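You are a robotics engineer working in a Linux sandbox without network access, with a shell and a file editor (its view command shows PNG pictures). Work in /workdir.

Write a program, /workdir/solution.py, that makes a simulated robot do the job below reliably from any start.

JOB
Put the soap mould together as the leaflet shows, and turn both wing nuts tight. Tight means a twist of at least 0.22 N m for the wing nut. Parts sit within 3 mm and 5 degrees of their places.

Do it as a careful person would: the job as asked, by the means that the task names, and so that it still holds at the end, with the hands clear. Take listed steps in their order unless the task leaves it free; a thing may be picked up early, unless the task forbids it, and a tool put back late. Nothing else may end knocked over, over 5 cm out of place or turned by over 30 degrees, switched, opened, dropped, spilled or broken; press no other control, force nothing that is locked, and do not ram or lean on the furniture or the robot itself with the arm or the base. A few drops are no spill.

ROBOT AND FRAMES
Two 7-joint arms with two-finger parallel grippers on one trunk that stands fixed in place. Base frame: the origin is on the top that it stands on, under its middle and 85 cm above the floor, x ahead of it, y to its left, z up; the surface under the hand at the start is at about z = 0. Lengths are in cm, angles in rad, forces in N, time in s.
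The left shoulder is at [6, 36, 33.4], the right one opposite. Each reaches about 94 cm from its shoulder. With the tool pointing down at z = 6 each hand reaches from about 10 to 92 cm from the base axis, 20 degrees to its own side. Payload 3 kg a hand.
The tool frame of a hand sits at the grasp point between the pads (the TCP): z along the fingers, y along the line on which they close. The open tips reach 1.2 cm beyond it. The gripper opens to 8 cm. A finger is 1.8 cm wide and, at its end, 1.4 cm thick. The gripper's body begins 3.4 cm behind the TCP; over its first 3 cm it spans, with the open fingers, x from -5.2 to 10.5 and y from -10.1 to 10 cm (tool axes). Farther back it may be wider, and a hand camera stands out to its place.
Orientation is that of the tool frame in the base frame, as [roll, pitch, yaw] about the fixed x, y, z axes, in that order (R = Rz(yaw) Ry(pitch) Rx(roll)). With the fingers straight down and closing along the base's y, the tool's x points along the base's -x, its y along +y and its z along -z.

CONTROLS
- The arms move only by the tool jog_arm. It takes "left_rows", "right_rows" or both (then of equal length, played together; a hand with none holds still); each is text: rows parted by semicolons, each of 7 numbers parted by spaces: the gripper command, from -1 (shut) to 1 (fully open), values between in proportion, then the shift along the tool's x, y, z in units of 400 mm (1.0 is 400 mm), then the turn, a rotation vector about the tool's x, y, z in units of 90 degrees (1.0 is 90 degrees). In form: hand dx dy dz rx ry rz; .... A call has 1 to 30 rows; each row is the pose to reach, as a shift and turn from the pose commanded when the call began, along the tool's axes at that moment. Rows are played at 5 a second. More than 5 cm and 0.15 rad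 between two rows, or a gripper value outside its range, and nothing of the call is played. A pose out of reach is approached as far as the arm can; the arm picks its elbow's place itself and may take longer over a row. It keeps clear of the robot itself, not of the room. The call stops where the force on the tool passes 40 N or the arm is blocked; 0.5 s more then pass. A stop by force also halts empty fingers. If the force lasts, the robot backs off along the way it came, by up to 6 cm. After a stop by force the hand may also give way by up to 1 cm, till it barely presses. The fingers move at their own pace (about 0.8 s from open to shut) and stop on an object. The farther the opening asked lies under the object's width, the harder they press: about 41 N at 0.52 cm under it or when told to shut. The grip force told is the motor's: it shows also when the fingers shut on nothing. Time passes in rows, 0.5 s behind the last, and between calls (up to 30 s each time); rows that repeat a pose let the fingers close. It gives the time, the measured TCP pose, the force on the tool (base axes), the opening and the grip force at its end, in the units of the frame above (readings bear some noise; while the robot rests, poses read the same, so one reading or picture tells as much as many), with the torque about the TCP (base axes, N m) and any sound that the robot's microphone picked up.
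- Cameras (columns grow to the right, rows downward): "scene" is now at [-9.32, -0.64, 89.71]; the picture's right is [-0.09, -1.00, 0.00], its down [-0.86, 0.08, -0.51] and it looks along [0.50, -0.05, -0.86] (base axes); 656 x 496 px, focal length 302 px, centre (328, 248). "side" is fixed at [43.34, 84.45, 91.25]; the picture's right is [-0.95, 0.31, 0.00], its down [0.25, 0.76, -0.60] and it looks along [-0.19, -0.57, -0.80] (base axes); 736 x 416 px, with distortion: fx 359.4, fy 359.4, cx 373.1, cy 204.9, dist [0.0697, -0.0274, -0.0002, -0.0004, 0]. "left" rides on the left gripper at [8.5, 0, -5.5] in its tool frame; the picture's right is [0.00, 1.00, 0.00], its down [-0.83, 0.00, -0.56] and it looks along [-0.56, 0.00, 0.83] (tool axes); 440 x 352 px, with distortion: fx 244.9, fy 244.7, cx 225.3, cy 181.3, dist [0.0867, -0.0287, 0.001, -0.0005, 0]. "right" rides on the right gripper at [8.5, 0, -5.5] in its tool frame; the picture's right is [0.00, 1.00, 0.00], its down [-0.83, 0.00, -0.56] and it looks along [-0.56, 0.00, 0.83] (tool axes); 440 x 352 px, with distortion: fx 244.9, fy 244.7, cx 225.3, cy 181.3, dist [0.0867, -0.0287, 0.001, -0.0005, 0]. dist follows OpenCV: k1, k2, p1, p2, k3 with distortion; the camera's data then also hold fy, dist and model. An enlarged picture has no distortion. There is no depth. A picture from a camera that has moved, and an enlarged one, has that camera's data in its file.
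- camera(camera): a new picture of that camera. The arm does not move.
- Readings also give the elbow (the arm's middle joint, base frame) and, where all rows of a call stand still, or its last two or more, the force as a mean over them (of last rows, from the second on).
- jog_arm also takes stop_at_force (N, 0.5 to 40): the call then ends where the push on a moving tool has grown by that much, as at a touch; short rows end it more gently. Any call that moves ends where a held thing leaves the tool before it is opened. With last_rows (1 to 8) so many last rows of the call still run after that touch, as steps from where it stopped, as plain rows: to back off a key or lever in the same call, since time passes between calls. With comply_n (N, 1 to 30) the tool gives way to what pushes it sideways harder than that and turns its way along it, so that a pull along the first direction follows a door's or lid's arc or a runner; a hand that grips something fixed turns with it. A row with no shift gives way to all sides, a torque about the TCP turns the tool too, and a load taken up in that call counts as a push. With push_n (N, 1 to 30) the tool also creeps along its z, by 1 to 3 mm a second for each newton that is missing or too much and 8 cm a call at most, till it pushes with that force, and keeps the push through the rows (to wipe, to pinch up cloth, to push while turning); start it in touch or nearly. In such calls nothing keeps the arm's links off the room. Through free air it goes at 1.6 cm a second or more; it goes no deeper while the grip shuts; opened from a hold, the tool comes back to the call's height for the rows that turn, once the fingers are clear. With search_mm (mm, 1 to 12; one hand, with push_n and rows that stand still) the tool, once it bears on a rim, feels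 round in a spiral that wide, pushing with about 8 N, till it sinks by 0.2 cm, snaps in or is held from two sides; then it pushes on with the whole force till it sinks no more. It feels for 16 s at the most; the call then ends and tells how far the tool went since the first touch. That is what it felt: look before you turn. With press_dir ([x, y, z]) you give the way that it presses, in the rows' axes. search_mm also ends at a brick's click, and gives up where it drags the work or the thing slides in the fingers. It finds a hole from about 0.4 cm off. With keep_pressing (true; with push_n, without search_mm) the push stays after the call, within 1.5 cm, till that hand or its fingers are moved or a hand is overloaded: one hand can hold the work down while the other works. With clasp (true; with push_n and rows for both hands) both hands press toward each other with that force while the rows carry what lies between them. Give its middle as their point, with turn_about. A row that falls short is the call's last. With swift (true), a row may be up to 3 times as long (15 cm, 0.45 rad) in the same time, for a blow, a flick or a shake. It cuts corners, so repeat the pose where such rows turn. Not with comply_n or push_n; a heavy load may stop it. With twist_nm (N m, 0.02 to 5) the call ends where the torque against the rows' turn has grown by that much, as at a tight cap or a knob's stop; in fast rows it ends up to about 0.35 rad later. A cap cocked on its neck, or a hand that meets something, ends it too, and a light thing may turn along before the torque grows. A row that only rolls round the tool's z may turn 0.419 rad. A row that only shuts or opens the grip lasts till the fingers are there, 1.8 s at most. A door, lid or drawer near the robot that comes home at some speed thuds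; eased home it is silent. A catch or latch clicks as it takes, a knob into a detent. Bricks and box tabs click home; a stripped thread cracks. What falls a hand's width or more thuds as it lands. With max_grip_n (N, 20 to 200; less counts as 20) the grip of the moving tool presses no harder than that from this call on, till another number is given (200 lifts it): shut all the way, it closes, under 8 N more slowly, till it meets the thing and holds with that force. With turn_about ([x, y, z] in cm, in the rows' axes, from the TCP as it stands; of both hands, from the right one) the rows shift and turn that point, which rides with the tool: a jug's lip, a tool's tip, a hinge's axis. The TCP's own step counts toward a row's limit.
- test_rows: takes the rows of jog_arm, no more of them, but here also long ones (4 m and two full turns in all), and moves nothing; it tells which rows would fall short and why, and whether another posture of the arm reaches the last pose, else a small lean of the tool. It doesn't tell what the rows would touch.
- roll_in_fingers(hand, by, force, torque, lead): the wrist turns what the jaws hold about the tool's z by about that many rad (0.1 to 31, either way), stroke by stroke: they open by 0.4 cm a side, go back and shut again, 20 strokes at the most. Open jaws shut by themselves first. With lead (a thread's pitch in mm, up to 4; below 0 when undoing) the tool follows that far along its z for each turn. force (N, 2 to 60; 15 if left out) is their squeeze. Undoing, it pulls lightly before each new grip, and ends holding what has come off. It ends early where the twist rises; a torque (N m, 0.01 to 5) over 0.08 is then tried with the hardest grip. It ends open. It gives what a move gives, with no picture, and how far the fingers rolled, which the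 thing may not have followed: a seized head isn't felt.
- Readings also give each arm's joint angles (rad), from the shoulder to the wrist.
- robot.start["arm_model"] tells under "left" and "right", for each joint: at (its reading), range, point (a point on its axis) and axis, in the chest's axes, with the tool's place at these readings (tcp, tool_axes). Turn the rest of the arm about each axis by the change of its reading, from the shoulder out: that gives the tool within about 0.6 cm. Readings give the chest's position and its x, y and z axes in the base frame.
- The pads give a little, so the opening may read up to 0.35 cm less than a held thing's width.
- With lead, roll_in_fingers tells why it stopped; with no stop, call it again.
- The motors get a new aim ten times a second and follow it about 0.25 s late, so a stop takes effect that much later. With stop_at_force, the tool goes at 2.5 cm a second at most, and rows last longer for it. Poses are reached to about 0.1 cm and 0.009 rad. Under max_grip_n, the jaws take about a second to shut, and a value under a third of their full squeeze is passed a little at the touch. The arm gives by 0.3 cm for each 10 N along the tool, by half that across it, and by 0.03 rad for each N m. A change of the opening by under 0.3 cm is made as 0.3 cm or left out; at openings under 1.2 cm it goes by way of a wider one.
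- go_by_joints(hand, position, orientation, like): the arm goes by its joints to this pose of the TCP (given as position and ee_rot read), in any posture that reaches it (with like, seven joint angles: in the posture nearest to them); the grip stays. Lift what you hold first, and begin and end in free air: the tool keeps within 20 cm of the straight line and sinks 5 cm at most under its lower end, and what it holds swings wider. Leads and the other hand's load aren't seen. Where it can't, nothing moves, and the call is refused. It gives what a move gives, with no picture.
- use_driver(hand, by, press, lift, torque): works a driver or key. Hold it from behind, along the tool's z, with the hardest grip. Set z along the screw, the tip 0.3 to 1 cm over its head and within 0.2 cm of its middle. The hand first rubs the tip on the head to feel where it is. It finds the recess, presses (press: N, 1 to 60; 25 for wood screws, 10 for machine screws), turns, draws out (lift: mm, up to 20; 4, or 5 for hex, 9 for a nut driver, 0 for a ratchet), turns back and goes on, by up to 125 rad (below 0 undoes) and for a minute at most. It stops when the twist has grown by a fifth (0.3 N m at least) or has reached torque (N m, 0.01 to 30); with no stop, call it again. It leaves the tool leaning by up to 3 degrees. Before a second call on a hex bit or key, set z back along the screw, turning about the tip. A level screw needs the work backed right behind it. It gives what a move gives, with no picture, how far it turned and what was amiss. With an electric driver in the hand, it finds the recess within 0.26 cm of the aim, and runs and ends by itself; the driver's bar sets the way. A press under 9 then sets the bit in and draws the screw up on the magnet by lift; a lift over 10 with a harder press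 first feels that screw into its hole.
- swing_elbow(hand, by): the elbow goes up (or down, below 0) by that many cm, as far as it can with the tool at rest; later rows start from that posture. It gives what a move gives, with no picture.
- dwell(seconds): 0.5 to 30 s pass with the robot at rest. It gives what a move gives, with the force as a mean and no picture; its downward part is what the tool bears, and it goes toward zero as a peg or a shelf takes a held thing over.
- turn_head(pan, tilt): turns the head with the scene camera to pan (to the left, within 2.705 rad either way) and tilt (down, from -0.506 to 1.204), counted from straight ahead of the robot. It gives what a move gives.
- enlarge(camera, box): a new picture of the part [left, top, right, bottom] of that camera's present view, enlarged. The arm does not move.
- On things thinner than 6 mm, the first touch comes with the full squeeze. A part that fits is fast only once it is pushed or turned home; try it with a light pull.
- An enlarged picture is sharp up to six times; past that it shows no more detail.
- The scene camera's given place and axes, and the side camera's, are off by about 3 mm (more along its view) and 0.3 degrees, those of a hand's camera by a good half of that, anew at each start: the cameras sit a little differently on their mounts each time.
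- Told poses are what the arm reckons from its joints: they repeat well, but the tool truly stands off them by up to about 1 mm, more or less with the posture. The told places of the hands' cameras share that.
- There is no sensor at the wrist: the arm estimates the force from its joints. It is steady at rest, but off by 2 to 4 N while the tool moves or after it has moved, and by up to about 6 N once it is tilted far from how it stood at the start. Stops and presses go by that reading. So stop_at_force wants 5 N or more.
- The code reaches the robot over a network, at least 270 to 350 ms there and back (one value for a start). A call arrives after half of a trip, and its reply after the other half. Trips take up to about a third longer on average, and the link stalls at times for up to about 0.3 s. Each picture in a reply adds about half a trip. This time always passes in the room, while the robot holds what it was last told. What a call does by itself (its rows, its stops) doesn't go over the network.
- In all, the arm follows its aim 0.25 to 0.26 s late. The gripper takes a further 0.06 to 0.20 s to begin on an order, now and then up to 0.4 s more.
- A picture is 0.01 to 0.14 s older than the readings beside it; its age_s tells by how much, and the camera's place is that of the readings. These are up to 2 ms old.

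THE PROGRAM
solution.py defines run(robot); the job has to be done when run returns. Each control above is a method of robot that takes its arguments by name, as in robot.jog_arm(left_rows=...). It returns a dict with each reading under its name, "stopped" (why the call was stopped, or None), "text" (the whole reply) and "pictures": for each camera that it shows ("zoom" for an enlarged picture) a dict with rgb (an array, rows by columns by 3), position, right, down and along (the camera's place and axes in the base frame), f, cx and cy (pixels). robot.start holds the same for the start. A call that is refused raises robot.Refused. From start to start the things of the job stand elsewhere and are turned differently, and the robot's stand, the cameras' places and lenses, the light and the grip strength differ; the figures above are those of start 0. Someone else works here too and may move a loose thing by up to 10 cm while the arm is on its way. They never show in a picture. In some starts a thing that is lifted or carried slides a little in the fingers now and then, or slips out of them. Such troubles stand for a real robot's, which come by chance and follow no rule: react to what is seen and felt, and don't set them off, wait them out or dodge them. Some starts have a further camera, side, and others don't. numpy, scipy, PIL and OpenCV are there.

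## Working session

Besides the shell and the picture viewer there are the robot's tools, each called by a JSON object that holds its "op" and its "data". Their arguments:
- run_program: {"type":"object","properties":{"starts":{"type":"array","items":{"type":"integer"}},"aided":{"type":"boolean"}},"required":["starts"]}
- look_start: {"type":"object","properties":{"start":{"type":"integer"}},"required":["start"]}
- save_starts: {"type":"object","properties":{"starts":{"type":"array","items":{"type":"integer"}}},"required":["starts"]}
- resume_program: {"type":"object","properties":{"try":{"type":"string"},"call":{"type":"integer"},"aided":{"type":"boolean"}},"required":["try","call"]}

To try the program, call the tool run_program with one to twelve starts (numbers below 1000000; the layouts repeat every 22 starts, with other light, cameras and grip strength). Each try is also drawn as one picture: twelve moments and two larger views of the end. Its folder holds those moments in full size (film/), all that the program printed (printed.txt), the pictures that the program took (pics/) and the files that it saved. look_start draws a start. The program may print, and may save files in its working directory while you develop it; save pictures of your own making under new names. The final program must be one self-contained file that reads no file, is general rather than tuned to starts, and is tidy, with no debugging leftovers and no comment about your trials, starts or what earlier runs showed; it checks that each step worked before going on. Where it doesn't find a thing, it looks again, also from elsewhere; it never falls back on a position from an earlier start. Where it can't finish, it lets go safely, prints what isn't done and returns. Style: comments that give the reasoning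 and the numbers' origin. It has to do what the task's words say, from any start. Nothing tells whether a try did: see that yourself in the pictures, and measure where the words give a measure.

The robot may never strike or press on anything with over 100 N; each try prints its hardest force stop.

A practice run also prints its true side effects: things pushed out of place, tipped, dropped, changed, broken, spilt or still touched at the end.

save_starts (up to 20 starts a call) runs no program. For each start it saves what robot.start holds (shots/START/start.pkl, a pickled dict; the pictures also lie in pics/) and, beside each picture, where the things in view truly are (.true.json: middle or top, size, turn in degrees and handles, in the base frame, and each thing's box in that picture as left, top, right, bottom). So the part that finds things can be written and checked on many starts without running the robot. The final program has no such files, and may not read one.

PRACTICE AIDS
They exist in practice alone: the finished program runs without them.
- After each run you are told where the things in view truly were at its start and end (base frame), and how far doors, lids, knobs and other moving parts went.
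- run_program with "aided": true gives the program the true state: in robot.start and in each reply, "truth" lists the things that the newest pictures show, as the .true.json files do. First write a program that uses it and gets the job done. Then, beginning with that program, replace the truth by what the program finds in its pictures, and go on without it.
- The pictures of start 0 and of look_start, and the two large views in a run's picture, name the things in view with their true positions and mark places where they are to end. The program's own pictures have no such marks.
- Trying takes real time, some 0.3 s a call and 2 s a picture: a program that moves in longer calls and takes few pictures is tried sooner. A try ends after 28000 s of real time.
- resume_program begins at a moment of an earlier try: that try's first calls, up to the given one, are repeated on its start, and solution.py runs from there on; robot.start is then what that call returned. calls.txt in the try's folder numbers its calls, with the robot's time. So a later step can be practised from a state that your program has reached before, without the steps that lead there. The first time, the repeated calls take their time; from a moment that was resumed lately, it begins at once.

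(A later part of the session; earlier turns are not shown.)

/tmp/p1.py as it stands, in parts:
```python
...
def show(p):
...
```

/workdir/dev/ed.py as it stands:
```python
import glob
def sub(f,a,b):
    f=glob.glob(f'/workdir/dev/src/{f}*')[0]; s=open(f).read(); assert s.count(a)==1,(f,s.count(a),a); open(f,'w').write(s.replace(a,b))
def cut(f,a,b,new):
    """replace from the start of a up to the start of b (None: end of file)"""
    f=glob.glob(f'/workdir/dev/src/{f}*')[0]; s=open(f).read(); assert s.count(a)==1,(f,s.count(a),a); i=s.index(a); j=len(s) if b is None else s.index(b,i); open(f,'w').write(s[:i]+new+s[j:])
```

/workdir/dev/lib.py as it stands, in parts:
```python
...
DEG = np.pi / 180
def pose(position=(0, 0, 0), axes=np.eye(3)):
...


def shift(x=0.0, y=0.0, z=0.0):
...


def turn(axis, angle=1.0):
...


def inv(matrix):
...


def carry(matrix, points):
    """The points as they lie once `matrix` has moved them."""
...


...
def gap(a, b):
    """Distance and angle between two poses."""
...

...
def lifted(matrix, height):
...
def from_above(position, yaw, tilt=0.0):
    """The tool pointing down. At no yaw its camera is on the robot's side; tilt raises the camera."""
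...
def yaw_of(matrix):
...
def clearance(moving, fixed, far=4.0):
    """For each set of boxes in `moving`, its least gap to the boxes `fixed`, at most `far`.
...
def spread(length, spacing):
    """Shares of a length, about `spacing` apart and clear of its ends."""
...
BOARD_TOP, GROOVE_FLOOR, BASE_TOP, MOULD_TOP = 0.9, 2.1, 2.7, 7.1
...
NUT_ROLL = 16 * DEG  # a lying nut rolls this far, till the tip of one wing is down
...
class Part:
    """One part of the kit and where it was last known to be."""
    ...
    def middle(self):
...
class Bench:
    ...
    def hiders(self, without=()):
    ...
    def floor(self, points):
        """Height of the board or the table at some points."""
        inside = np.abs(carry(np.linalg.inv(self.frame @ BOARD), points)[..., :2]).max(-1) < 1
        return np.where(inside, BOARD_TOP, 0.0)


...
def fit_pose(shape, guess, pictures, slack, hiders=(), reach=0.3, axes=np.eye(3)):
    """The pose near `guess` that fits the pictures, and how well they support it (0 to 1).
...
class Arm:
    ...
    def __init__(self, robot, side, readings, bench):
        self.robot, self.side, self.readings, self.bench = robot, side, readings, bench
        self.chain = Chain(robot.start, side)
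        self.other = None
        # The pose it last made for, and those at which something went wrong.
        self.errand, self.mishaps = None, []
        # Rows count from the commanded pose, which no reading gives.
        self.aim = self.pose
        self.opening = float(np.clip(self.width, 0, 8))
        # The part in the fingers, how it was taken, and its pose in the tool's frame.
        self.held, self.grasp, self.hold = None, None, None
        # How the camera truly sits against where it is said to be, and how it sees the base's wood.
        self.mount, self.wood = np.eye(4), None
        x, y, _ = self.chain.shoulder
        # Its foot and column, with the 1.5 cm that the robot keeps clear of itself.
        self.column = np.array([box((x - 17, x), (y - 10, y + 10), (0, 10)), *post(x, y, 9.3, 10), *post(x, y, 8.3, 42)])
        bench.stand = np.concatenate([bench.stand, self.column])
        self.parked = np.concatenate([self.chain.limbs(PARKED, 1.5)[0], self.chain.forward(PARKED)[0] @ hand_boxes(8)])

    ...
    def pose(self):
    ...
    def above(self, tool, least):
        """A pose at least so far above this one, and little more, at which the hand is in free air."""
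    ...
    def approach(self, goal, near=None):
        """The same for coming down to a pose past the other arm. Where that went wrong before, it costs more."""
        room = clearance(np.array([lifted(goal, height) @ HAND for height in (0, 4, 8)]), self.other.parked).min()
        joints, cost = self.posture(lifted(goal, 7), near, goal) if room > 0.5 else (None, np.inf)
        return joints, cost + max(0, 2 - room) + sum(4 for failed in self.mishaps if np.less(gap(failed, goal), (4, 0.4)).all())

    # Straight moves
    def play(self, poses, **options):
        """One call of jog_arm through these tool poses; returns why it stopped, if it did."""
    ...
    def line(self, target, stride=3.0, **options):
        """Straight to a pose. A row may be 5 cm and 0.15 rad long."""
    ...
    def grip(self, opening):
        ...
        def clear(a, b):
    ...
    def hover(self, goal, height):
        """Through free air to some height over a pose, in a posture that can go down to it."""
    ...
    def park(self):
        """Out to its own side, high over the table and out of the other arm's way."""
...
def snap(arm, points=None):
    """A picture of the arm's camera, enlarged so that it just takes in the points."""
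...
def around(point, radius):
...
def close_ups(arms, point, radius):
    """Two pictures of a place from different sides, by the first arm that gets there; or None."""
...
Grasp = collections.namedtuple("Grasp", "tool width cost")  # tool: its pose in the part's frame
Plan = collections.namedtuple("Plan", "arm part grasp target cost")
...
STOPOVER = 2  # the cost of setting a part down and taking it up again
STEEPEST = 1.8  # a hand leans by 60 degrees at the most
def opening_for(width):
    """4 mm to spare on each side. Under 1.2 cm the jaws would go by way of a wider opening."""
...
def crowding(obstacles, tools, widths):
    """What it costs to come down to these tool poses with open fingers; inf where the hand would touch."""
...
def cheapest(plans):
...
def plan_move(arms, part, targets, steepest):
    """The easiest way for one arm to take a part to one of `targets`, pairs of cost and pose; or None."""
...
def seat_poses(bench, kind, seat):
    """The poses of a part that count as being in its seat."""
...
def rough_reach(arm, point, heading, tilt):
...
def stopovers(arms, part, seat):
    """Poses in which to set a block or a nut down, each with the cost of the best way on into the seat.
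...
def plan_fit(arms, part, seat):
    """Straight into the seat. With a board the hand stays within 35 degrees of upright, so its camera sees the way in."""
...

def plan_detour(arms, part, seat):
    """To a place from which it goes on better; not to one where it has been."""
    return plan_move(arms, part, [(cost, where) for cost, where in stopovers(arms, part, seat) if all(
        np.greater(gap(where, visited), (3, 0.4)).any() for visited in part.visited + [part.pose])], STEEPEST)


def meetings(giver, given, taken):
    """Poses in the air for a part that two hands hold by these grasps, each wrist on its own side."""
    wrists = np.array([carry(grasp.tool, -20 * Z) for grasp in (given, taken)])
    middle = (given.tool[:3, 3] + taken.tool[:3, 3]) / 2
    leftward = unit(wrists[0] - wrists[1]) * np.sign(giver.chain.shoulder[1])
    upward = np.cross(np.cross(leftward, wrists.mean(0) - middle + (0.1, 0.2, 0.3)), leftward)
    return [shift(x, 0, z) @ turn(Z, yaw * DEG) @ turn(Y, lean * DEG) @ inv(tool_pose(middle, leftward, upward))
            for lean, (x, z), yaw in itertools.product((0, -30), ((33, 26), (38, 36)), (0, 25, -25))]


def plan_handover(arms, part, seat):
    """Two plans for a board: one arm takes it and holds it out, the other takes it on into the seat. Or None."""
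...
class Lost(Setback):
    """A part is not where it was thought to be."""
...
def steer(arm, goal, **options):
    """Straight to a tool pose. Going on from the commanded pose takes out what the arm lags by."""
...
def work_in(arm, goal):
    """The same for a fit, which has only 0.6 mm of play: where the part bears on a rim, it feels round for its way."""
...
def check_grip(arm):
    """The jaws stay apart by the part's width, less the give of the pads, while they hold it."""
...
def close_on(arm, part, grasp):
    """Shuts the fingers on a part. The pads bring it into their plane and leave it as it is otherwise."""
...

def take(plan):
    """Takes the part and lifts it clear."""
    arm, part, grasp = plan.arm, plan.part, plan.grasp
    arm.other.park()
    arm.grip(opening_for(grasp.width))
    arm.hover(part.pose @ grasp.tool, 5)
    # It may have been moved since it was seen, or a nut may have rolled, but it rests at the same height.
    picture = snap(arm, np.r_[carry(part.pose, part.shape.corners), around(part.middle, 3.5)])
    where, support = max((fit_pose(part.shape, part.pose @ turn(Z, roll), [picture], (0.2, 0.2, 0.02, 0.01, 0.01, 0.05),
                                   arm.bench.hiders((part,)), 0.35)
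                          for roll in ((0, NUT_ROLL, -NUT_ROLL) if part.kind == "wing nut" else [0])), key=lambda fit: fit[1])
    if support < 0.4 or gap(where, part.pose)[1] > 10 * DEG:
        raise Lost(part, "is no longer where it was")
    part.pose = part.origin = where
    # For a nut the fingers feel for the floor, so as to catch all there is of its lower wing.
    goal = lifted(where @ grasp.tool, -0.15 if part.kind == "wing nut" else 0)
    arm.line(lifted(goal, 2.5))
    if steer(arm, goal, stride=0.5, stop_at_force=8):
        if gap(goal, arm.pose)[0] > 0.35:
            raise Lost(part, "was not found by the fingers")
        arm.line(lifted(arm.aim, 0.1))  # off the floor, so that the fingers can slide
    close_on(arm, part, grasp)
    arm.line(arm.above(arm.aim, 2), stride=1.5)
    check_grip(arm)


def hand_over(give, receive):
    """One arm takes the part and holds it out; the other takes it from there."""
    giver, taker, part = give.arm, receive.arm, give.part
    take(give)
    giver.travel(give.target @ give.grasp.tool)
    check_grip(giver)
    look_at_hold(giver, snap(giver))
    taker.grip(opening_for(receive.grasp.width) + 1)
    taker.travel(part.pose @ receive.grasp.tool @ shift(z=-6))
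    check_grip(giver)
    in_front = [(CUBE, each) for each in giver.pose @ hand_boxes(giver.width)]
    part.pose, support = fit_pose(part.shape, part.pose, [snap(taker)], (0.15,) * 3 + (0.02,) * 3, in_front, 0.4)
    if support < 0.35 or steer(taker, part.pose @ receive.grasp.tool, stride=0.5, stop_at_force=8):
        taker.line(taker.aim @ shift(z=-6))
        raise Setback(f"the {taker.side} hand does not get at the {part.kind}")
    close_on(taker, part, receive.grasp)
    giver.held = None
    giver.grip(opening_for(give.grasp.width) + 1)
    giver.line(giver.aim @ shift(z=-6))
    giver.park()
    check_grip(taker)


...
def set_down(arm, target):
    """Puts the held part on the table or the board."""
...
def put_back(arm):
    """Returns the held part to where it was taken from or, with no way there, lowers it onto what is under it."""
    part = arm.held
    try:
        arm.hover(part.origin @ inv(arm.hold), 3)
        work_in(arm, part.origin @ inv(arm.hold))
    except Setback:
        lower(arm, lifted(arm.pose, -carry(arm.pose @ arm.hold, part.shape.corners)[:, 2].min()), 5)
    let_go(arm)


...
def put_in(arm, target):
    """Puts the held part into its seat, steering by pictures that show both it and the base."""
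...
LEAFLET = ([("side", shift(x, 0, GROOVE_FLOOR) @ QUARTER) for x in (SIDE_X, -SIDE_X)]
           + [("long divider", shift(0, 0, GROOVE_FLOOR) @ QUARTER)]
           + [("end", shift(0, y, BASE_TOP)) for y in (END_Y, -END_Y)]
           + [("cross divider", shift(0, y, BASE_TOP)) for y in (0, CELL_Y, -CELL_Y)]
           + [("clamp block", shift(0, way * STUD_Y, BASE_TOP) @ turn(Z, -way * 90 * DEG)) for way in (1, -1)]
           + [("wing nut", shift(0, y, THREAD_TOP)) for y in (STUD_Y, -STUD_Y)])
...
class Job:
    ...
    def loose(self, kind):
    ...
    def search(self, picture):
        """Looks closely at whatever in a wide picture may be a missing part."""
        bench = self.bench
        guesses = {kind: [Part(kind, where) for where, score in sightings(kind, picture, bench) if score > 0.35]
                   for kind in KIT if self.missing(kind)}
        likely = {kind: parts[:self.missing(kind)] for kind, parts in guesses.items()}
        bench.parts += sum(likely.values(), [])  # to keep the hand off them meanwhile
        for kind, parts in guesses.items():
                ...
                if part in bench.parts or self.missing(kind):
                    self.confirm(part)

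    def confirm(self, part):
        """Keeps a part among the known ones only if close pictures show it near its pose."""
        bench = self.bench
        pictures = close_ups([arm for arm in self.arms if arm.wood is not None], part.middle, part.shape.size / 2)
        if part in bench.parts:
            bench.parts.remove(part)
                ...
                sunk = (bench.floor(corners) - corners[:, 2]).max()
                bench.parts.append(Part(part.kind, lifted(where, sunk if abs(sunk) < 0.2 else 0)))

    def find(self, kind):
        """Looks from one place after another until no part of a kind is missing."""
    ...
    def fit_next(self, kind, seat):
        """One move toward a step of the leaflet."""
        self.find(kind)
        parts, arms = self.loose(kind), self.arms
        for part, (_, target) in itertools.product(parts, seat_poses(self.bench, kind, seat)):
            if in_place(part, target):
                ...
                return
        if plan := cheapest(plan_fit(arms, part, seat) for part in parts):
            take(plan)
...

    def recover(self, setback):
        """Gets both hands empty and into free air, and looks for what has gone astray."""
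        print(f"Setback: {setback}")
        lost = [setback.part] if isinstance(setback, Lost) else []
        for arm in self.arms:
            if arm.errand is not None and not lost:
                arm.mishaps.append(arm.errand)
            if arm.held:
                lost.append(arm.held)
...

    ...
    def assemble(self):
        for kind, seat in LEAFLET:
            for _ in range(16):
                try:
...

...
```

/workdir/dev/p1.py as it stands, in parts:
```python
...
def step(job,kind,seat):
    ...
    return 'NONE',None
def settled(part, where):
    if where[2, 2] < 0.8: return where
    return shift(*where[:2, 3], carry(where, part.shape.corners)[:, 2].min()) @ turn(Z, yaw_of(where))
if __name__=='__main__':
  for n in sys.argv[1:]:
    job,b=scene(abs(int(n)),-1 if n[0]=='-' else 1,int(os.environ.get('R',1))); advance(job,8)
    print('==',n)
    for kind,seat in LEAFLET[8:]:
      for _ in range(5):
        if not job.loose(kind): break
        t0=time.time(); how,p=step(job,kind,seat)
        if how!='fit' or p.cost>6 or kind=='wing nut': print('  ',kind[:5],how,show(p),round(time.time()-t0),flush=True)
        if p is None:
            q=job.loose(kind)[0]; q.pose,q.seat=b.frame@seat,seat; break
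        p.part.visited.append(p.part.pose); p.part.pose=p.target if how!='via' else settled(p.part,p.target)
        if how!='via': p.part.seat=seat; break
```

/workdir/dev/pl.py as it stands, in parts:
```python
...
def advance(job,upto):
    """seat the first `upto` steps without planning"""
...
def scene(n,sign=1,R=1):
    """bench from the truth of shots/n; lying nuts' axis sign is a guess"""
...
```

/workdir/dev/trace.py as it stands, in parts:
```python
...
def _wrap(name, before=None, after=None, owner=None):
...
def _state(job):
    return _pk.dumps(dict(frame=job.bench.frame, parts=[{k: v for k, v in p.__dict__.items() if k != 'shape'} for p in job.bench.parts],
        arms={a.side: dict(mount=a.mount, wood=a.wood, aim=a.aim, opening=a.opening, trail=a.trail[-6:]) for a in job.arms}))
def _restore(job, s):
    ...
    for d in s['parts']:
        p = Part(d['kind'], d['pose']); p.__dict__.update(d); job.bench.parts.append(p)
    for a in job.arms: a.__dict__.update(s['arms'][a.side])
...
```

```bash
cd /workdir && cat > /tmp/edit.py <<'E'
from ed import *
sub('60','''def meetings(''','''def plan_drag(arms, part):
    """For a part that no grasp gets at: where to press on it, and the shift that brings it into the open. Or None."""
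    bench = arms[0].bench
    obstacles = bench.boxes((part,))
    top = np.r_[part.middle[:2], carry(part.pose, part.shape.corners)[:, 2].max()]
    stances = list(itertools.product(range(12), (0, 1.5, -1.5)))

    def pressing(point):
        """The tools whose tips are just over a point, and how crowded each is."""
        tools = [from_above(point + 0.3 * Z, heading * 30 * DEG, tilt * 10 * DEG) @ shift(z=-1.2) for heading, tilt in stances]
        return tools, crowding(obstacles, tools, [0] * len(tools))

    tools, crowded = pressing(top)
    starts = {(arm, k): crowded[k] + abs(stances[k][1]) / 2 + arm.approach(tools[k])[1]
              for arm in arms for k in np.flatnonzero(crowded < np.inf)}
    plans, boxes = [], lifted(part.boxes, 0.3)
    for length, bearing in itertools.product((3, 6, 9), np.arange(12) * 30 * DEG):
        move = carry(turn(Z, bearing), length * X)
        room = clearance(np.array([pose(share * move) @ boxes for share in np.linspace(0, 1, 7)]), obstacles)
        if room.min() < min(room[0], 0) - 0.05 or room[-1] < 0.05:
            continue
        crowded = np.maximum(pressing(top + move / 2)[1], pressing(top + move)[1])
        ends = {(arm, k): crowded[k] + rough_reach(arm, tuple((top + move).round()), *stances[k])
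                for arm in arms for k in np.flatnonzero(crowded < np.inf)}
        # However the part turns on the way, it is best off where hands get at it from many sides.
        openness = np.sqrt(sum(cost < 3 for cost in ends.values())) + 2 * np.ptp(bench.floor(
            carry(part.pose, part.shape.corners) + move)) * -1
        plans += [Plan(arm, part, Grasp(inv(part.pose) @ tools[k], 0, 0), pose(move) @ part.pose,
                       starts[arm, k] + ends[arm, k] + 0.1 * length - 2 * openness)
                  for arm, k in starts.keys() & ends.keys() if starts[arm, k] + ends[arm, k] < np.inf]
    return cheapest(plans)


def meetings(''')
cut('70','''def take(plan):''','''def hand_over(''','''def reach_for(plan, opening):
    """Brings the hand over a part and looks where exactly that is."""
    arm, part = plan.arm, plan.part
    arm.other.park()
    arm.grip(opening)
    arm.hover(part.pose @ plan.grasp.tool, 5)
    # It may have been moved since it was seen, and a nut that lay level may have rolled.
    level = part.kind == "wing nut" and np.abs(part.pose[2, :3:2]).max() < 0.14
    picture = snap(arm, np.r_[carry(part.pose, part.shape.corners), around(part.middle, 3.5)])
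    where, support = max((fit_pose(part.shape, part.pose @ turn(Z, roll), [picture], (0.2, 0.2, 0.02, 0.01, 0.01, 0.05),
                                   arm.bench.hiders((part,)), 0.35)
                          for roll in ((0, NUT_ROLL, -NUT_ROLL) if level else [0])), key=lambda fit: fit[1])
    if support < 0.4 or gap(where, part.pose)[1] > 10 * DEG:
        raise Lost(part, "is no longer where it was")
    part.pose = where
    part.visited.append(where)


def touch_down(arm, goal):
    """Down to a tool pose, the last 6 mm slowly; returns whether the fingers met something."""
    arm.line(lifted(goal, 2.5))
    return (steer(arm, lifted(goal, 0.6), stride=0.5, stop_at_force=8)
            or steer(arm, goal, stride=0.1, stop_at_force=8))


def take(plan):
    """Takes the part and lifts it clear."""
    arm, part, grasp = plan.arm, plan.part, plan.grasp
    reach_for(plan, opening_for(grasp.width))
    # For a nut the fingers feel for the floor, so as to catch all there is of its lower wing.
    goal = lifted(part.pose @ grasp.tool, -0.15 if part.kind == "wing nut" else 0)
    if touch_down(arm, goal):
        if gap(goal, arm.pose)[0] > 0.35:
            raise Lost(part, "was not found by the fingers")
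        arm.line(lifted(arm.aim, 0.1))  # off the floor, so that the fingers can slide
    close_on(arm, part, grasp)
    arm.line(arm.above(arm.aim, 2), stride=1.5)
    check_grip(arm)


def drag(plan):
    """Draws a part along the floor under the tips of the shut fingers."""
    arm, part = plan.arm, plan.part
    move = plan.target[:3, 3] - part.pose[:3, 3]
    reach_for(plan, 0)
    touch_down(arm, lifted(part.pose @ plan.grasp.tool, -0.5))
    start, count = arm.aim, round(np.linalg.norm(move) / 0.4)
    arm.play([pose(move * k / count) @ start for k in range(count + 1)], push_n=7, press_dir=(-start[2, :3]).tolist())
    part.pose = pose(arm.pose[:3, 3] - start[:3, 3]) @ part.pose
    arm.line(arm.above(arm.aim, 5), stride=2)


''')
sub('70','''        arm.hover(part.origin @ inv(arm.hold), 3)
        work_in(arm, part.origin @ inv(arm.hold))''','''        arm.hover(part.visited[-1] @ inv(arm.hold), 3)
        work_in(arm, part.visited[-1] @ inv(arm.hold))''')
cut('80','''        if plan := cheapest(plan_fit(''','''    def recover(''','''        plan = cheapest(plan_fit(arms, part, seat) for part in parts)
        if not parts[0].is_board and (plan is None or plan.cost > 9):
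            detour = cheapest(plan_detour(arms, part, seat) for part in parts)
            if detour and detour is cheapest([plan, detour]):
                take(detour)
                set_down(detour.arm, detour.target)
                return self.confirm(detour.part)
        if plan:
            take(plan)
            return put_in(plan.arm, plan.target)
        for part in parts:
            if plans := part.is_board and plan_handover(arms, part, seat):
                hand_over(*plans)
                return put_in(plans[1].arm, plans[1].target)
        if plan := cheapest(plan_drag(arms, part) for part in parts if part.middle[2] < 3.2):
            drag(plan)
            return self.confirm(plan.part)
        raise Lost(parts[0], "lies where no hand gets at it")

''')
sub('80','''            if arm.errand is not None and not lost:
                arm.mishaps.append(arm.errand)
''','''            if arm.errand is not None:
                arm.mishaps.append((arm.errand, 1 if isinstance(setback, Lost) else 4))
                arm.errand = None
''')
sub('80','''        lost = [setback.part] if isinstance(setback, Lost) else []
''','''        lost = [setback.part] if isinstance(setback, Lost) else []
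        rough_reach.cache_clear()
''')
sub('50','''        return joints, cost + max(0, 2 - room) + sum(4 for failed in self.mishaps if np.less(gap(failed, goal), (4, 0.4)).all())''',
'''        return joints, cost + max(0, 2 - room) + sum(
            weight for failed, weight in self.mishaps if np.less(gap(failed, goal), (4, 0.4)).all())''')
sub('50','''# The pose it last made for, and those at which something went wrong.''','''# The pose it is making for, and those at which something went wrong, with how much that tells against them.''')
sub('80','''        self.find(kind)
        parts, arms = self.loose(kind), self.arms
''','''        self.left.errand = self.right.errand = None
        self.find(kind)
        parts, arms = self.loose(kind), self.arms
''')
sub('80','''                    self.confirm(part)

    def confirm(self, part):
        """Keeps a part among the known ones only if close pictures show it near its pose."""
        bench = self.bench
        pictures = close_ups([arm for arm in self.arms if arm.wood is not None], part.middle, part.shape.size / 2)
''','''                    self.confirm(part)

    def confirm(self, part):
        """Keeps a part among the known ones only if close pictures show it near its pose."""
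        bench = self.bench
        pictures = close_ups([arm for arm in self.arms if arm.wood is not None], part.middle, part.shape.size / 2)
''')
sub('80','''                bench.parts.append(Part(part.kind, lifted(where, sunk if abs(sunk) < 0.2 else 0)))
''','''                part.pose, part.seat, part.tight = lifted(where, sunk if abs(sunk) < 0.35 else 0), None, False
                bench.parts.append(part)
''')
sub('80','for _ in range(16):','for _ in range(24):')
sub('25','''        return np.where(inside, BOARD_TOP, 0.0)''','''        return np.where(inside, BOARD_TOP, 0.0)''')
E
PYTHONPATH=dev python /tmp/edit.py
cat > dev/m3.py <<'E'
from p1 import *
job,b=scene(3); advance(job,8); kind,seat=LEAFLET[8]
how,p=step(job,kind,seat); p.part.pose,p.part.seat=p.target,seat
kind,seat=LEAFLET[9]; q=job.loose(kind)[0]
S=stopovers(job.arms,q,seat); up=[s for s in S if s[1][2,2]>.9]; ly=sorted([s for s in S if s[1][2,2]<.9],key=lambda s:s[0])
for c,w in ly[:40:3]:
    q.pose=w; print(round(c,1),q.middle,w[2,:3],round(yaw_of(w@turn(Y,-90*DEG))/DEG),show(plan_move(job.arms,q,up,STEEPEST)),show(plan_fit(job.arms,q,seat)))
E
cat > dev/m7.py <<'E'
from p1 import *
for n,k,sg in((0,0,1),(1,0,1),(5,0,-1),(12,0,-1),(14,0,1),(16,0,1),(17,1,1)):
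    job,b=scene(n,sg,1); advance(job,10); q=job.loose('wing nut')[k]; t0=time.time(); p=plan_drag(job.arms,q); print(n,q.middle,show(p),(p.target[:2,3]-q.pose[:2,3]).round(1) if p else '',round(time.time()-t0),flush=True)
E
(dev/py dev/m3.py > /tmp/o3 &) ; dev/py dev/m7.py; sleep 20; cat /tmp/o3
```

```text
0 [15.4 -6.   1.7] l c-1.1 s0.3 w0 tilt -15->-15 up0.00 at [ 15. -10.] [ 0. -3.] 6
1 [ 42.8 -17.9   1.7] l c-8.0 s0.6 w0 tilt 0->0 up0.00 at [ 43. -23.] [ 0. -6.] 1
5 [ 19.   -25.4    0.82] l c-4.4 s-0.6 w0 tilt 0->0 up0.02 at [ 18. -22.] [-1.5  2.6] 1
12 [ 20.9 -12.6   1.7] l c-3.5 s-0.7 w0 tilt 15->15 up0.00 at [ 18. -10.] [-1.5  2.6] 3
14 [ 18.7  -18.7    0.75] l c-8.5 s0.0 w0 tilt 0->0 up-0.57 at [ 16. -13.] [-3.   5.2] 5
16 [14.5  -7.6   0.98] l c-1.5 s-0.1 w0 tilt -15->-15 up0.19 at [ 12. -10.] [-1.5 -2.6] 5
17 [ 19.2  -21.5    0.99] l c-7.4 s-0.0 w0 tilt -15->-15 up-0.88 at [ 15. -14.] [-4.5  7.8] 5
8.8 [ 13.75 -17.83   2.45] [1. 0. 0.] 90 l c8.7 s0.0 w2.6 tilt -30->60 up1.00 at [24. -5.] NONE
9.2 [ 13.75 -11.83   2.45] [1. 0. 0.] 30 l c9.3 s1.0 w2.6 tilt -30->60 up1.00 at [ 13. -18.] NONE
9.2 [ 13.75 -17.83   2.45] [1. 0. 0.] 60 l c8.7 s0.7 w2.6 tilt 50->-40 up1.00 at [24. -5.] NONE
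9.4 [23.75  0.17  3.35] [1. 0. 0.] 150 l c9.0 s0.7 w2.6 tilt 50->-40 up1.00 at [24. -5.] NONE
9.4 [13.75  0.17  2.45] [1. 0. 0.] -30 l c9.6 s0.5 w2.6 tilt 40->-50 up1.00 at [24.  6.] NONE
9.6 [13.75  6.17  2.45] [1. 0. 0.] -30 l c9.7 s0.5 w2.6 tilt 40->-50 up1.00 at [24.  6.] NONE
9.6 [13.75 12.17  2.45] [1. 0. 0.] 0 r c9.8 s1.0 w2.6 tilt -30->60 up1.00 at [ 13. -18.] NONE
9.8 [13.75  6.17  2.45] [1. 0. 0.] 0 r c9.8 s0.5 w2.6 tilt 40->-50 up1.00 at [24. -6.] NONE
9.8 [13.75 12.17  2.45] [1. 0. 0.] 30 r c9.9 s0.5 w2.6 tilt 40->-50 up1.00 at [24. -6.] NONE
10.0 [ 13.75 -17.83   1.3 ] [0. 1. 0.] 90 NONE NONE
10.6 [13.75 -5.83  2.45] [1. 0. 0.] -30 l c9.6 s0.5 w2.6 tilt 40->-50 up1.00 at [24.  6.] NONE
10.8 [13.75 12.17  2.45] [1. 0. 0.] 60 NONE NONE
10.8 [23.75 12.17  2.2 ] [0. 1. 0.] 180 NONE NONE
11.1 [13.75  6.17  1.3 ] [0. 1. 0.] 60 NONE NONE
```

```bash
cd /workdir && cat > /tmp/edit.py <<'E'
from ed import *
cut('60','''def plan_detour(''','''def meetings(''','''def settled(part, where):
    """The pose in which a part comes to rest when it is let go on the floor."""
    if where[2, 2] < 0.8:
        return where
    return shift(*where[:2, 3], carry(where, part.shape.corners)[:, 2].min()) @ turn(Z, yaw_of(where))


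def plan_detour(arms, part, seat):
    """To a place from which a block or a nut goes on better, and not to one where it has been. Or None."""
    targets, unwanted = stopovers(arms, part, seat), part.visited + [part.pose]
    for _ in range(8):
        targets = [(cost, where) for cost, where in targets if all(np.greater(gap(where, each), (3, 0.4)).any() for each in unwanted)]
        plan = plan_move(arms, part, targets, STEEPEST)
        if plan is None:
            return None
        # The lattice is rough: make sure of the move after this one.
        promised = next(cost for cost, where in targets if np.array_equal(where, plan.target))
        now, part.pose = part.pose, settled(part, plan.target)
        onward = plan_move(arms, part, seat_poses(arms[0].bench, part.kind, seat)
                           + [target for target in targets if target[0] < promised - STOPOVER], STEEPEST)
        part.pose = now
        if onward and onward.cost < promised + 3:
            return plan
        unwanted = [plan.target]
    return None


def plan_drag(arms, part):
    """For a part that no grasp gets at: where to press on it, and where to draw it, out into the open. Or None."""
    bench, corners = arms[0].bench, carry(part.pose, part.shape.corners)
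    obstacles, bottom = bench.boxes((part,)), corners[:, 2].min()
    top = np.r_[part.middle[:2], corners[:, 2].max()]
    stances = list(itertools.product(range(12), (0, 1.5, -1.5)))

    def pressing(point):
        """The tools whose tips are just over a point."""
        return [from_above(point + 0.3 * Z, heading * 30 * DEG, tilt * 10 * DEG) @ shift(z=-1.2) for heading, tilt in stances]

    def room(move):
        """How far the moved part is from the things that rise above what it lies on."""
        rising = obstacles[:, 2, 3] + np.abs(obstacles[:, 2, :3]).sum(1) > bottom + move[2] + 0.3
        return clearance(pose(move) @ part.boxes, obstacles[rising], 3)

    tools, plans = pressing(top), []
    starts = {(arm, k): cost + abs(stances[k][1]) / 2 + arm.approach(tools[k])[1]
              for k, cost in enumerate(crowding(obstacles, tools, [0] * len(tools))) if cost < np.inf for arm in arms}
    for length, bearing in itertools.product((3, 6, 9), np.arange(12) * 30 * DEG):
        move = carry(turn(Z, bearing), length * X)
        if min(room(share * move) for share in spread(length, 0.7)) < min(room(0 * move), 0.2) - 0.05:
            continue
        crowded = np.max([crowding(obstacles, pressing(top + share * move), [0] * len(tools)) for share in (0.3, 0.65, 1)], 0)
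        move[2] = min(0, bench.floor(corners + move).min() - bottom)
        ends = {(arm, k): cost + rough_reach(arm, tuple((top + move).round()), *stances[k])
                for k, cost in enumerate(crowded) if cost < np.inf for arm in arms}
        # However the part turns on the way, it is best off where hands get at it from many sides.
        gain = 2 * room(move) + np.sqrt(sum(cost < 3 for cost in ends.values())) - 0.1 * length
        plans += [Plan(arm, part, Grasp(inv(part.pose) @ tools[k], 0, 0), pose(move) @ part.pose, cost - gain)
                  for arm, k in ends if (cost := starts.get((arm, k), np.inf) + ends[arm, k]) < np.inf]
    return cheapest(plans)


''')
sub('70','''    move = plan.target[:3, 3] - part.pose[:3, 3]
''','''    move = (plan.target - part.pose)[:3, 3] * (1, 1, 0)
''')
E
PYTHONPATH=dev python /tmp/edit.py
sed -i 's/^def settled.*$/def settled_(part,where):/' dev/p1.py
cat >> dev/hooks.py <<'E'
_wrap('drag', _plan)
for _n in ('plan_detour', 'plan_drag'): _wrap(_n, None, lambda r, *a: 'NONE' if r is None else f'c{r.cost:.1f}')
E
sed -i 's/, trail=a.trail\[-6:\]//' dev/trace.py
sed -i "s/        p = Part(d\['kind'\], d\['pose'\]); p.__dict__.update(d); job.bench.parts.append(p)/        p = Part(d['kind'], d['pose']); p.__dict__.update(d); job.bench.parts.append(p)/" dev/trace.py
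dev/py dev/m7.py; grep STATE runs/030_start12/log.txt | tail -22 | head -8 | cut -c1-100;  grep STATE runs/030_start14/log.txt | tail -19 | head -5 | cut -c1-100; cat dev/lg
```

```text
0 [15.4 -6.   1.7] l c2.1 s0.3 w0 tilt -15->-15 up0.00 at [13. -9.] [-1.5 -2.6] 6
1 [ 42.8 -17.9   1.7] l c-7.0 s0.6 w0 tilt 0->0 up0.00 at [ 45. -20.] [ 1.5 -2.6] 1
5 [ 19.   -25.4    0.82] l c-7.0 s-0.6 w0 tilt 0->0 up0.02 at [ 15. -17.] [-4.5  7.8] 2
12 [ 20.9 -12.6   1.7] l c-5.0 s-0.6 w0 tilt 0->0 up0.00 at [17. -8.] [-3.   5.2] 3
14 [ 18.7  -18.7    0.75] l c-9.1 s0.0 w0 tilt 0->0 up-0.57 at [ 16. -13.] [-3.   5.2] 8
16 [14.5  -7.6   0.98] l c-0.5 s-0.1 w0 tilt -15->-15 up0.19 at [ 12. -10.] [-1.5 -2.6] 5
17 [ 19.2  -21.5    0.99] l c-8.2 s-0.0 w0 tilt -15->-15 up-0.88 at [ 15. -14.] [-4.5  7.8] 5
 210  353.8 fit_next STATE clamp block [ 0.   11.45  2.7 ]
 234  401.2 fit_next STATE clamp block [  0.   -11.45   2.7 ]
 256  439.2 fit_next STATE wing nut [ 0.   11.45  8.7 ]
 268  463.6 fit_next STATE wing nut [ 0.   11.45  8.7 ]
 290  503.7 fit_next STATE wing nut [ 0.   11.45  8.7 ]
 310  537.5 tighten STATE wing nut
 384  690.2 fit_next STATE wing nut [  0.   -11.45   8.7 ]
 385  695.3 fit_next STATE wing nut [  0.   -11.45   8.7 ]
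 196  328.8 fit_next STATE cross divider [0.  0.  2.7]
 211  355.0 fit_next STATE cross divider [0.  0.  2.7]
 231  388.4 fit_next STATE cross divider [0.   4.25 2.7 ]
 251  418.6 fit_next STATE cross divider [ 0.   -4.25  2.7 ]
 252  422.5 fit_next STATE cross divider [ 0.   -4.25  2.7 ]
#!/bin/bash
# lg RUN [from [to]] : the main events of a run
awk -v a=${2:-0} -v b=${3:-99999} '($1>=a && $1<=b) || $1!~/^[0-9]+$/' /workdir/runs/$1*/log.txt | grep -E "${P:-INSPECT|SETBACK|take |hand_over|set_down|put_back|recognise ->|tighten|torque|Error|REFUSED|File}" | grep -v "^ *[0-9]* *[0-9.]* *\. jog.*twist" | cut -c1-${W:-190}
```

```bash
cd /workdir && W=200 dev/lg 030_start14 0 252 | cut -c1-200; sed -n 50,70p dev/tp.py; cat dev/show.py
```

```text
  18   34.6 recognise -> 0.73 [-13.64   1.26   0.91] r[ 0.  -0.1 90. ] 1.6s
  22   42.5 recognise -> 0.71 [-13.63   9.27   0.93] r[ 0.2 -0.1 89.9] 1.7s
  26   52.0 recognise -> 0.70 [-11.78 -21.76   1.54] r[  88.3    1.  -124. ] 1.6s
  30   59.0 recognise -> 0.81 [-17.2  -16.69   1.3 ] r[124.6  -0.2 -67.6] 1.2s
  38   77.3   take right side c0.6 at[-2.1   0.    4.65] w1.20 tilt 0->0 from [-3.28 17.62  1.2 ] r[ 0.   0.  -0.2] to [5.8 0.  2.1] r[  0.   0. -90.]
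  45   89.2 recover SETBACK the side is not in the fingers
  51   98.8   recognise -> 0.87 [-3.53 17.83  6.25] r[179.7   0.1  -0.1] 0.9s
  51   98.8   take right side c0.9 at[-2.1   0.    4.65] w1.20 tilt 0->0 from [-3.25 25.47  1.2 ] r[ 0.   0.  -0.2] to [5.8 0.  2.1] r[ 0.  0. 90.]
  70  126.3   hand_over right side c0.3 at[-2.1   0.    0.35] w1.20 tilt 0->-78 from [-3.53 17.83  6.25] r[179.7   0.1  -0.1] to [ 1.31 -0.71 36.54] r[160.2 -77.1 109.3] => left side c0.6 at[2.1  0.  
  70  126.3     take right side c0.3 at[-2.1   0.    0.35] w1.20 tilt 0->-78 from [-3.53 17.83  6.25] r[179.7   0.1  -0.1] to [ 1.31 -0.71 36.54] r[160.2 -77.1 109.3]
  78  142.2 recover SETBACK the side is not in the fingers
  84  149.8   recognise -> 0.78 [-3.79 17.85  1.14] r[ -0.1  -0.2 179.6] 0.7s
  84  149.8   take right side c1.0 at[2.1  0.   4.65] w1.20 tilt 0->0 from [-3.79 17.85  0.97] r[ -0.1  -0.2 179.6] to [-5.8  0.   2.1] r[ 0.  0. 90.]
 105  180.7   take right long divider c0.8 at[-2.1   0.    4.65] w0.40 tilt 0->0 from [-3.26 21.55  1.2 ] r[ 0.   0.  -0.2] to [0.  0.  2.1] r[  0.   0. -90.]
 112  192.1 recover SETBACK the long divider is not in the fingers
 118  199.3   recognise -> 0.82 [-3.82 21.72  1.22] r[ 0.2 -0.  -0.2] 0.9s
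 118  199.3   take right long divider c0.8 at[-2.1   0.    4.65] w0.40 tilt 0->0 from [-3.82 21.72  1.22] r[ 0.2 -0.  -0.2] to [0.  0.  2.1] r[  0.   0. -90.]
 138  227.0   take left end c3.4 at[-3.3   0.    4.05] w1.20 tilt 0->0 from [ -1.42 -17.01   1.2 ] r[ 0.   0.  -0.2] to [0.  8.9 2.7] r[  0.   0. 180.]
 161  269.4   take left end c2.1 at[-3.3   0.    4.05] w1.20 tilt 0->0 from [ -1.43 -20.31   1.2 ] r[ 0.   0.  -0.2] to [ 0.  -8.9  2.7] r[0. 0. 0.]
 182  308.1   take left cross divider c1.8 at[-2.7   0.    4.05] w0.40 tilt 0->0 from [ -1.44 -23.23   1.2 ] r[ 0.   0.  -0.2] to [0.  0.  2.7] r[0. 0. 0.]
 190  320.9 recover SETBACK the left arm was stopped on its way: stopped (left hand): the held thing left the tool; the commanded pose is now the measured one
 196  328.8   recognise -> 0.77 [ -2.51 -20.86   2.54] r[ 90.    0.1 179.1] 1.0s
 196  328.8   take left cross divider c3.9 at[-7.55  0.    4.35] w0.40 tilt 0->0 from [ -1.45 -25.93   1.2 ] r[ 0.   0.  -0.2] to [0.  0.  2.7] r[  0.   0. 180.]
 204  343.1 recover SETBACK the cross divider is not in the fingers
 211  355.0   recognise -> 0.74 [ -2.38 -25.86   1.24] r[  0.4  -0.  179.9] 0.8s
 211  355.0   take left cross divider c3.7 at[7.55 0.   4.35] w0.40 tilt 0->0 from [ -2.38 -25.86   1.24] r[  0.4  -0.  179.9] to [0.  0.  2.7] r[0. 0. 0.]
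 231  388.4   take left cross divider c5.3 at[-7.55  0.    4.35] w0.40 tilt 0->0 from [ -1.46 -28.64   1.2 ] r[ 0.   0.  -0.2] to [-0.    4.25  2.7 ] r[0. 0. 0.]
 251  418.6 recover SETBACK there is no way to take the cross divider
 252  422.5 recover SETBACK there is no way to take the cross divider
 252  422.5 recover SETBACK there is no way to take the cross divider
 252  422.5 recover SETBACK there is no way to take the cross divider
 252  422.5 recover SETBACK there is no way to take the cross divider
 252  422.5 recover SETBACK there is no way to take the cross divider
 252  422.5 recover SETBACK there is no way to take the cross divider
 252  422.5 recover SETBACK there is no way to take the cross divider
 252  422.5 recover SETBACK there is no way to take the cross divider
 252  422.5 recover SETBACK there is no way to take the cross divider
 252  422.5 recover SETBACK there is no way to take the cross divider
 252  422.5 recover SETBACK there is no way to take the cross divider
 252  422.5 recover SETBACK there is no way to take the cross divider
 252  422.5 recover SETBACK there is no way to take the cross divider
 252  422.5 recover SETBACK there is no way to take the cross divider
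 252  422.5 recover SETBACK there is no way to take the cross divider
    class F:
        def __init__(s,f): s.n,s.name,s.f,s.truth=f[0],f[1],f,f[5]
        a=property(lambda s: back(s.f[2])); k=property(lambda s:{n:back(v) for n,v in s.f[3].items()}); r=property(lambda s: back(s.f[4]))
    return [F(f) for f in d['fits']]
def overlay(p,items,k=1.5):
    k=k if p.size[0]<500 else k/2
    im=cv2.resize(bgr(p),None,fx=k,fy=k,interpolation=cv2.INTER_CUBIC)
    for j,(shape,where,h) in enumerate(items):
        pts,ac=p.edges_of(shape,where,h); s=edge_support(shape,where,p,h)
        for (u,v),g in zip((p.project(carry(where,pts))+.5)*k-.5,s):
            cv2.circle(im,(int(round(u*16)),int(round(v*16))),14,[(0,255,0),(255,255,0)][j%2] if g>.2 else (0,0,255),-1,cv2.LINE_AA,4)
    return im
from tp import *
calls=list(map(int,sys.argv[2:])); ims={}
for f in fits(sys.argv[1]):
    if f.n in calls:
        a,r=f.a,f.r
        if f.name=='fit_pose': ps,items=a[2],[(a[0],r[0],a[4] if len(a)>4 else f.k.get('hiders',()))]
        elif f.name=='verify': ps,items=a[2],[(SHAPES[a[0]],r[0],a[3])]
        elif f.name=='recognise': ps,items=a[1],[(SHAPES[a[0]],r[0],a[3].hiders())]
        else: ps,items=[a[1]],[(SHAPES[a[0]],w,()) for w,s in r[:3]]
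        for i,p in enumerate(ps): ims.setdefault((f.n,i),(p,[]))[1].extend(items)
K=float(os.environ.get('K',1.5))
grid([overlay(p,items,K) for p,items in ims.values()],int(os.environ.get('N',2)))
```

```bash
cd /workdir && K=1.3 N=2 dev/py dev/show.py 030_start14 51 196; cat dev/src/30_vision.py | sed -n 60,159p
```

```text
        """How much some colours are like those of a kind of part (0 to 1)."""
        lit, shaded, spread_ = map(np.array, HUES[kind])
        off, way = hue(rgb) - self.wood - lit, shaded - lit
        off -= np.clip(off @ way / (way @ way), 0, 1)[..., None] * way
        return np.exp(-0.5 * (off ** 2).sum(-1) / spread_ ** 2)

    def sees(self, points, hiders):
        """Which points are in the picture and behind none of `hiders`, pairs of shape and pose."""
        seen = self.shows(self.project(points))
        for shape, where in [*hiders, *self.fingers]:
            back = np.linalg.inv(where)
            seen[seen] = ~shape.hides(carry(back, points[seen]), carry(back, self.eye))
        return seen

    def edges_of(self, shape, where, hiders):
        """The shape's edge points that show, and the direction across each in the picture."""
        facing = (shape.faces * (carry(inv(where), self.eye) - shape.points)[:, None]).sum(2) > 0
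        index = np.flatnonzero(~shape.smooth | (facing[:, 0] != facing[:, 1]))
        index = index[self.sees(carry(where, shape.points[index]), [(shape, where), *hiders])]
        points = shape.points[index]
        along = unit(self.project(carry(where, points + 0.01 * shape.ways[index])) - self.project(carry(where, points)))
        return points, along[:, ::-1] * (-1, 1)

    def find_edges(self, pixels, across, reach):
        """How far across from each pixel the likeliest edge lies, and how clear it is (0 to 1)."""
        steps = np.arange(-np.ceil(reach) - 2, np.ceil(reach) + 3)
        aside = np.array([-2, 0, 2])[:, None, None] * (across[:, ::-1] * (-1, 1))[:, None, None]
        profile = self.colours(pixels[:, None, None] + aside + steps[:, None] * across[:, None, None]).mean(1)
        # Contrast counts against the brightness, so that edges in shade weigh the same.
        slope = np.linalg.norm(profile[:, 2:] - profile[:, :-2], axis=2) / (profile.mean((1, 2))[:, None] + 25)
        before, peak, after = slope[:, :-2], slope[:, 1:-1], slope[:, 2:]
        offset = steps[2:-2] + np.clip(0.5 * (after - before) / np.maximum(2 * peak - before - after, 1e-6), -1, 1)
        clear = np.where((peak >= before) & (peak > after), np.clip((peak - 0.04) / (peak + 0.04), 0, 1), 0)
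        best = np.arange(len(pixels)), (clear / (1 + (1.5 * offset / reach) ** 2)).argmax(1)
        return offset[best], clear[best]


def fit_edges(shape, pictures, seen_from, slack, hiders=(), reach=0.3):
    """Finds the values that lay a shape's edges on those in the pictures.

    `seen_from(values)` gives the shape's pose in each camera's frame; `slack` is how far each value
    may be expected to lie from zero, and `reach` how many cm the edges may be off at first.
    """
    slack = np.asarray(slack, float)
    values = np.zeros(len(slack))
    for narrow in (1, 0.6, 0.35, 0.2, 0.1):
        matches = []
        for picture, local in zip(pictures, seen_from(values)):
            where = picture.camera @ local
            scale = picture.scale(carry(where, shape.middle))
            points, across = picture.edges_of(shape, where, hiders)
            pixels, span = picture.pixels(carry(local, points)), max(2.0, narrow * reach * scale)
            offset, clear = picture.find_edges(pixels, across, span)
            # Neighbours on an edge err together: a picture counts for 30 points at most.
            trust = clear / (0.4 + 0.01 * scale) ** 2 * min(1, 30 / max(len(points), 1))
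            matches.append((points, across, (pixels * across).sum(1) + offset, trust, np.full(len(points), span / 3)))

        def misses(values):
            return np.concatenate([(picture.pixels(carry(local, points)) * across).sum(1) - found for
                                   picture, local, (points, across, found, _, _) in zip(pictures, seen_from(values), matches)])

        trust, tolerance = (np.concatenate([match[k] for match in matches]) for k in (3, 4))
        for loosen in (3, 1.5, 1):
            miss = misses(values)
            slopes = np.array([misses(values + 1e-4 * step) - miss for step in np.eye(len(values))]) / 1e-4
            weighted = slopes * trust / (1 + (miss / (loosen * tolerance)) ** 2)
            values = values - np.linalg.solve(weighted @ slopes.T + np.diag(slack ** -2), weighted @ miss + values / slack ** 2)
    return values


def fit_pose(shape, guess, pictures, slack, hiders=(), reach=0.3, axes=np.eye(3)):
    """The pose near `guess` that fits the pictures, and how well they support it (0 to 1).

    `slack` is how far the guess may be off, along and about `axes`.
    """
    pivot = pose(carry(guess, shape.middle), axes)

    def placed(values):
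        return pivot @ from_step(values[:6]) @ inv(pivot) @ guess

    # The arm stands up to 1 mm off, differently from one place to the next. The newest picture
    # rules, as the hand acts from there; the older ones may shift a little.
    def seen_from(values):
        shifts = np.r_[values[6:], 0, 0].reshape(-1, 2)
        return [shift(*moved) @ inv(picture.camera) @ placed(values) for picture, moved in zip(pictures, shifts)]

    values = fit_edges(shape, pictures, seen_from, [*slack] + [0.06] * (2 * len(pictures) - 2), hiders, reach)
    support = np.concatenate([edge_support(shape, picture.camera @ local, picture, hiders)
                              for picture, local in zip(pictures, seen_from(values))])
    return placed(values), support.sum() / max(len(support), 20)


def edge_support(shape, where, picture, hiders=()):
    """For each of a shape's edge points in view, how well an edge of the picture lies on it (0 to 1)."""
    points, across = picture.edges_of(shape, where, hiders)
    near = 1 + 0.04 * picture.scale(carry(where, shape.middle))
    offset, clear = picture.find_edges(picture.project(carry(where, points)), across, near)
    return clear * np.clip(2 - 2 * np.abs(offset) / near, 0, 1)
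```

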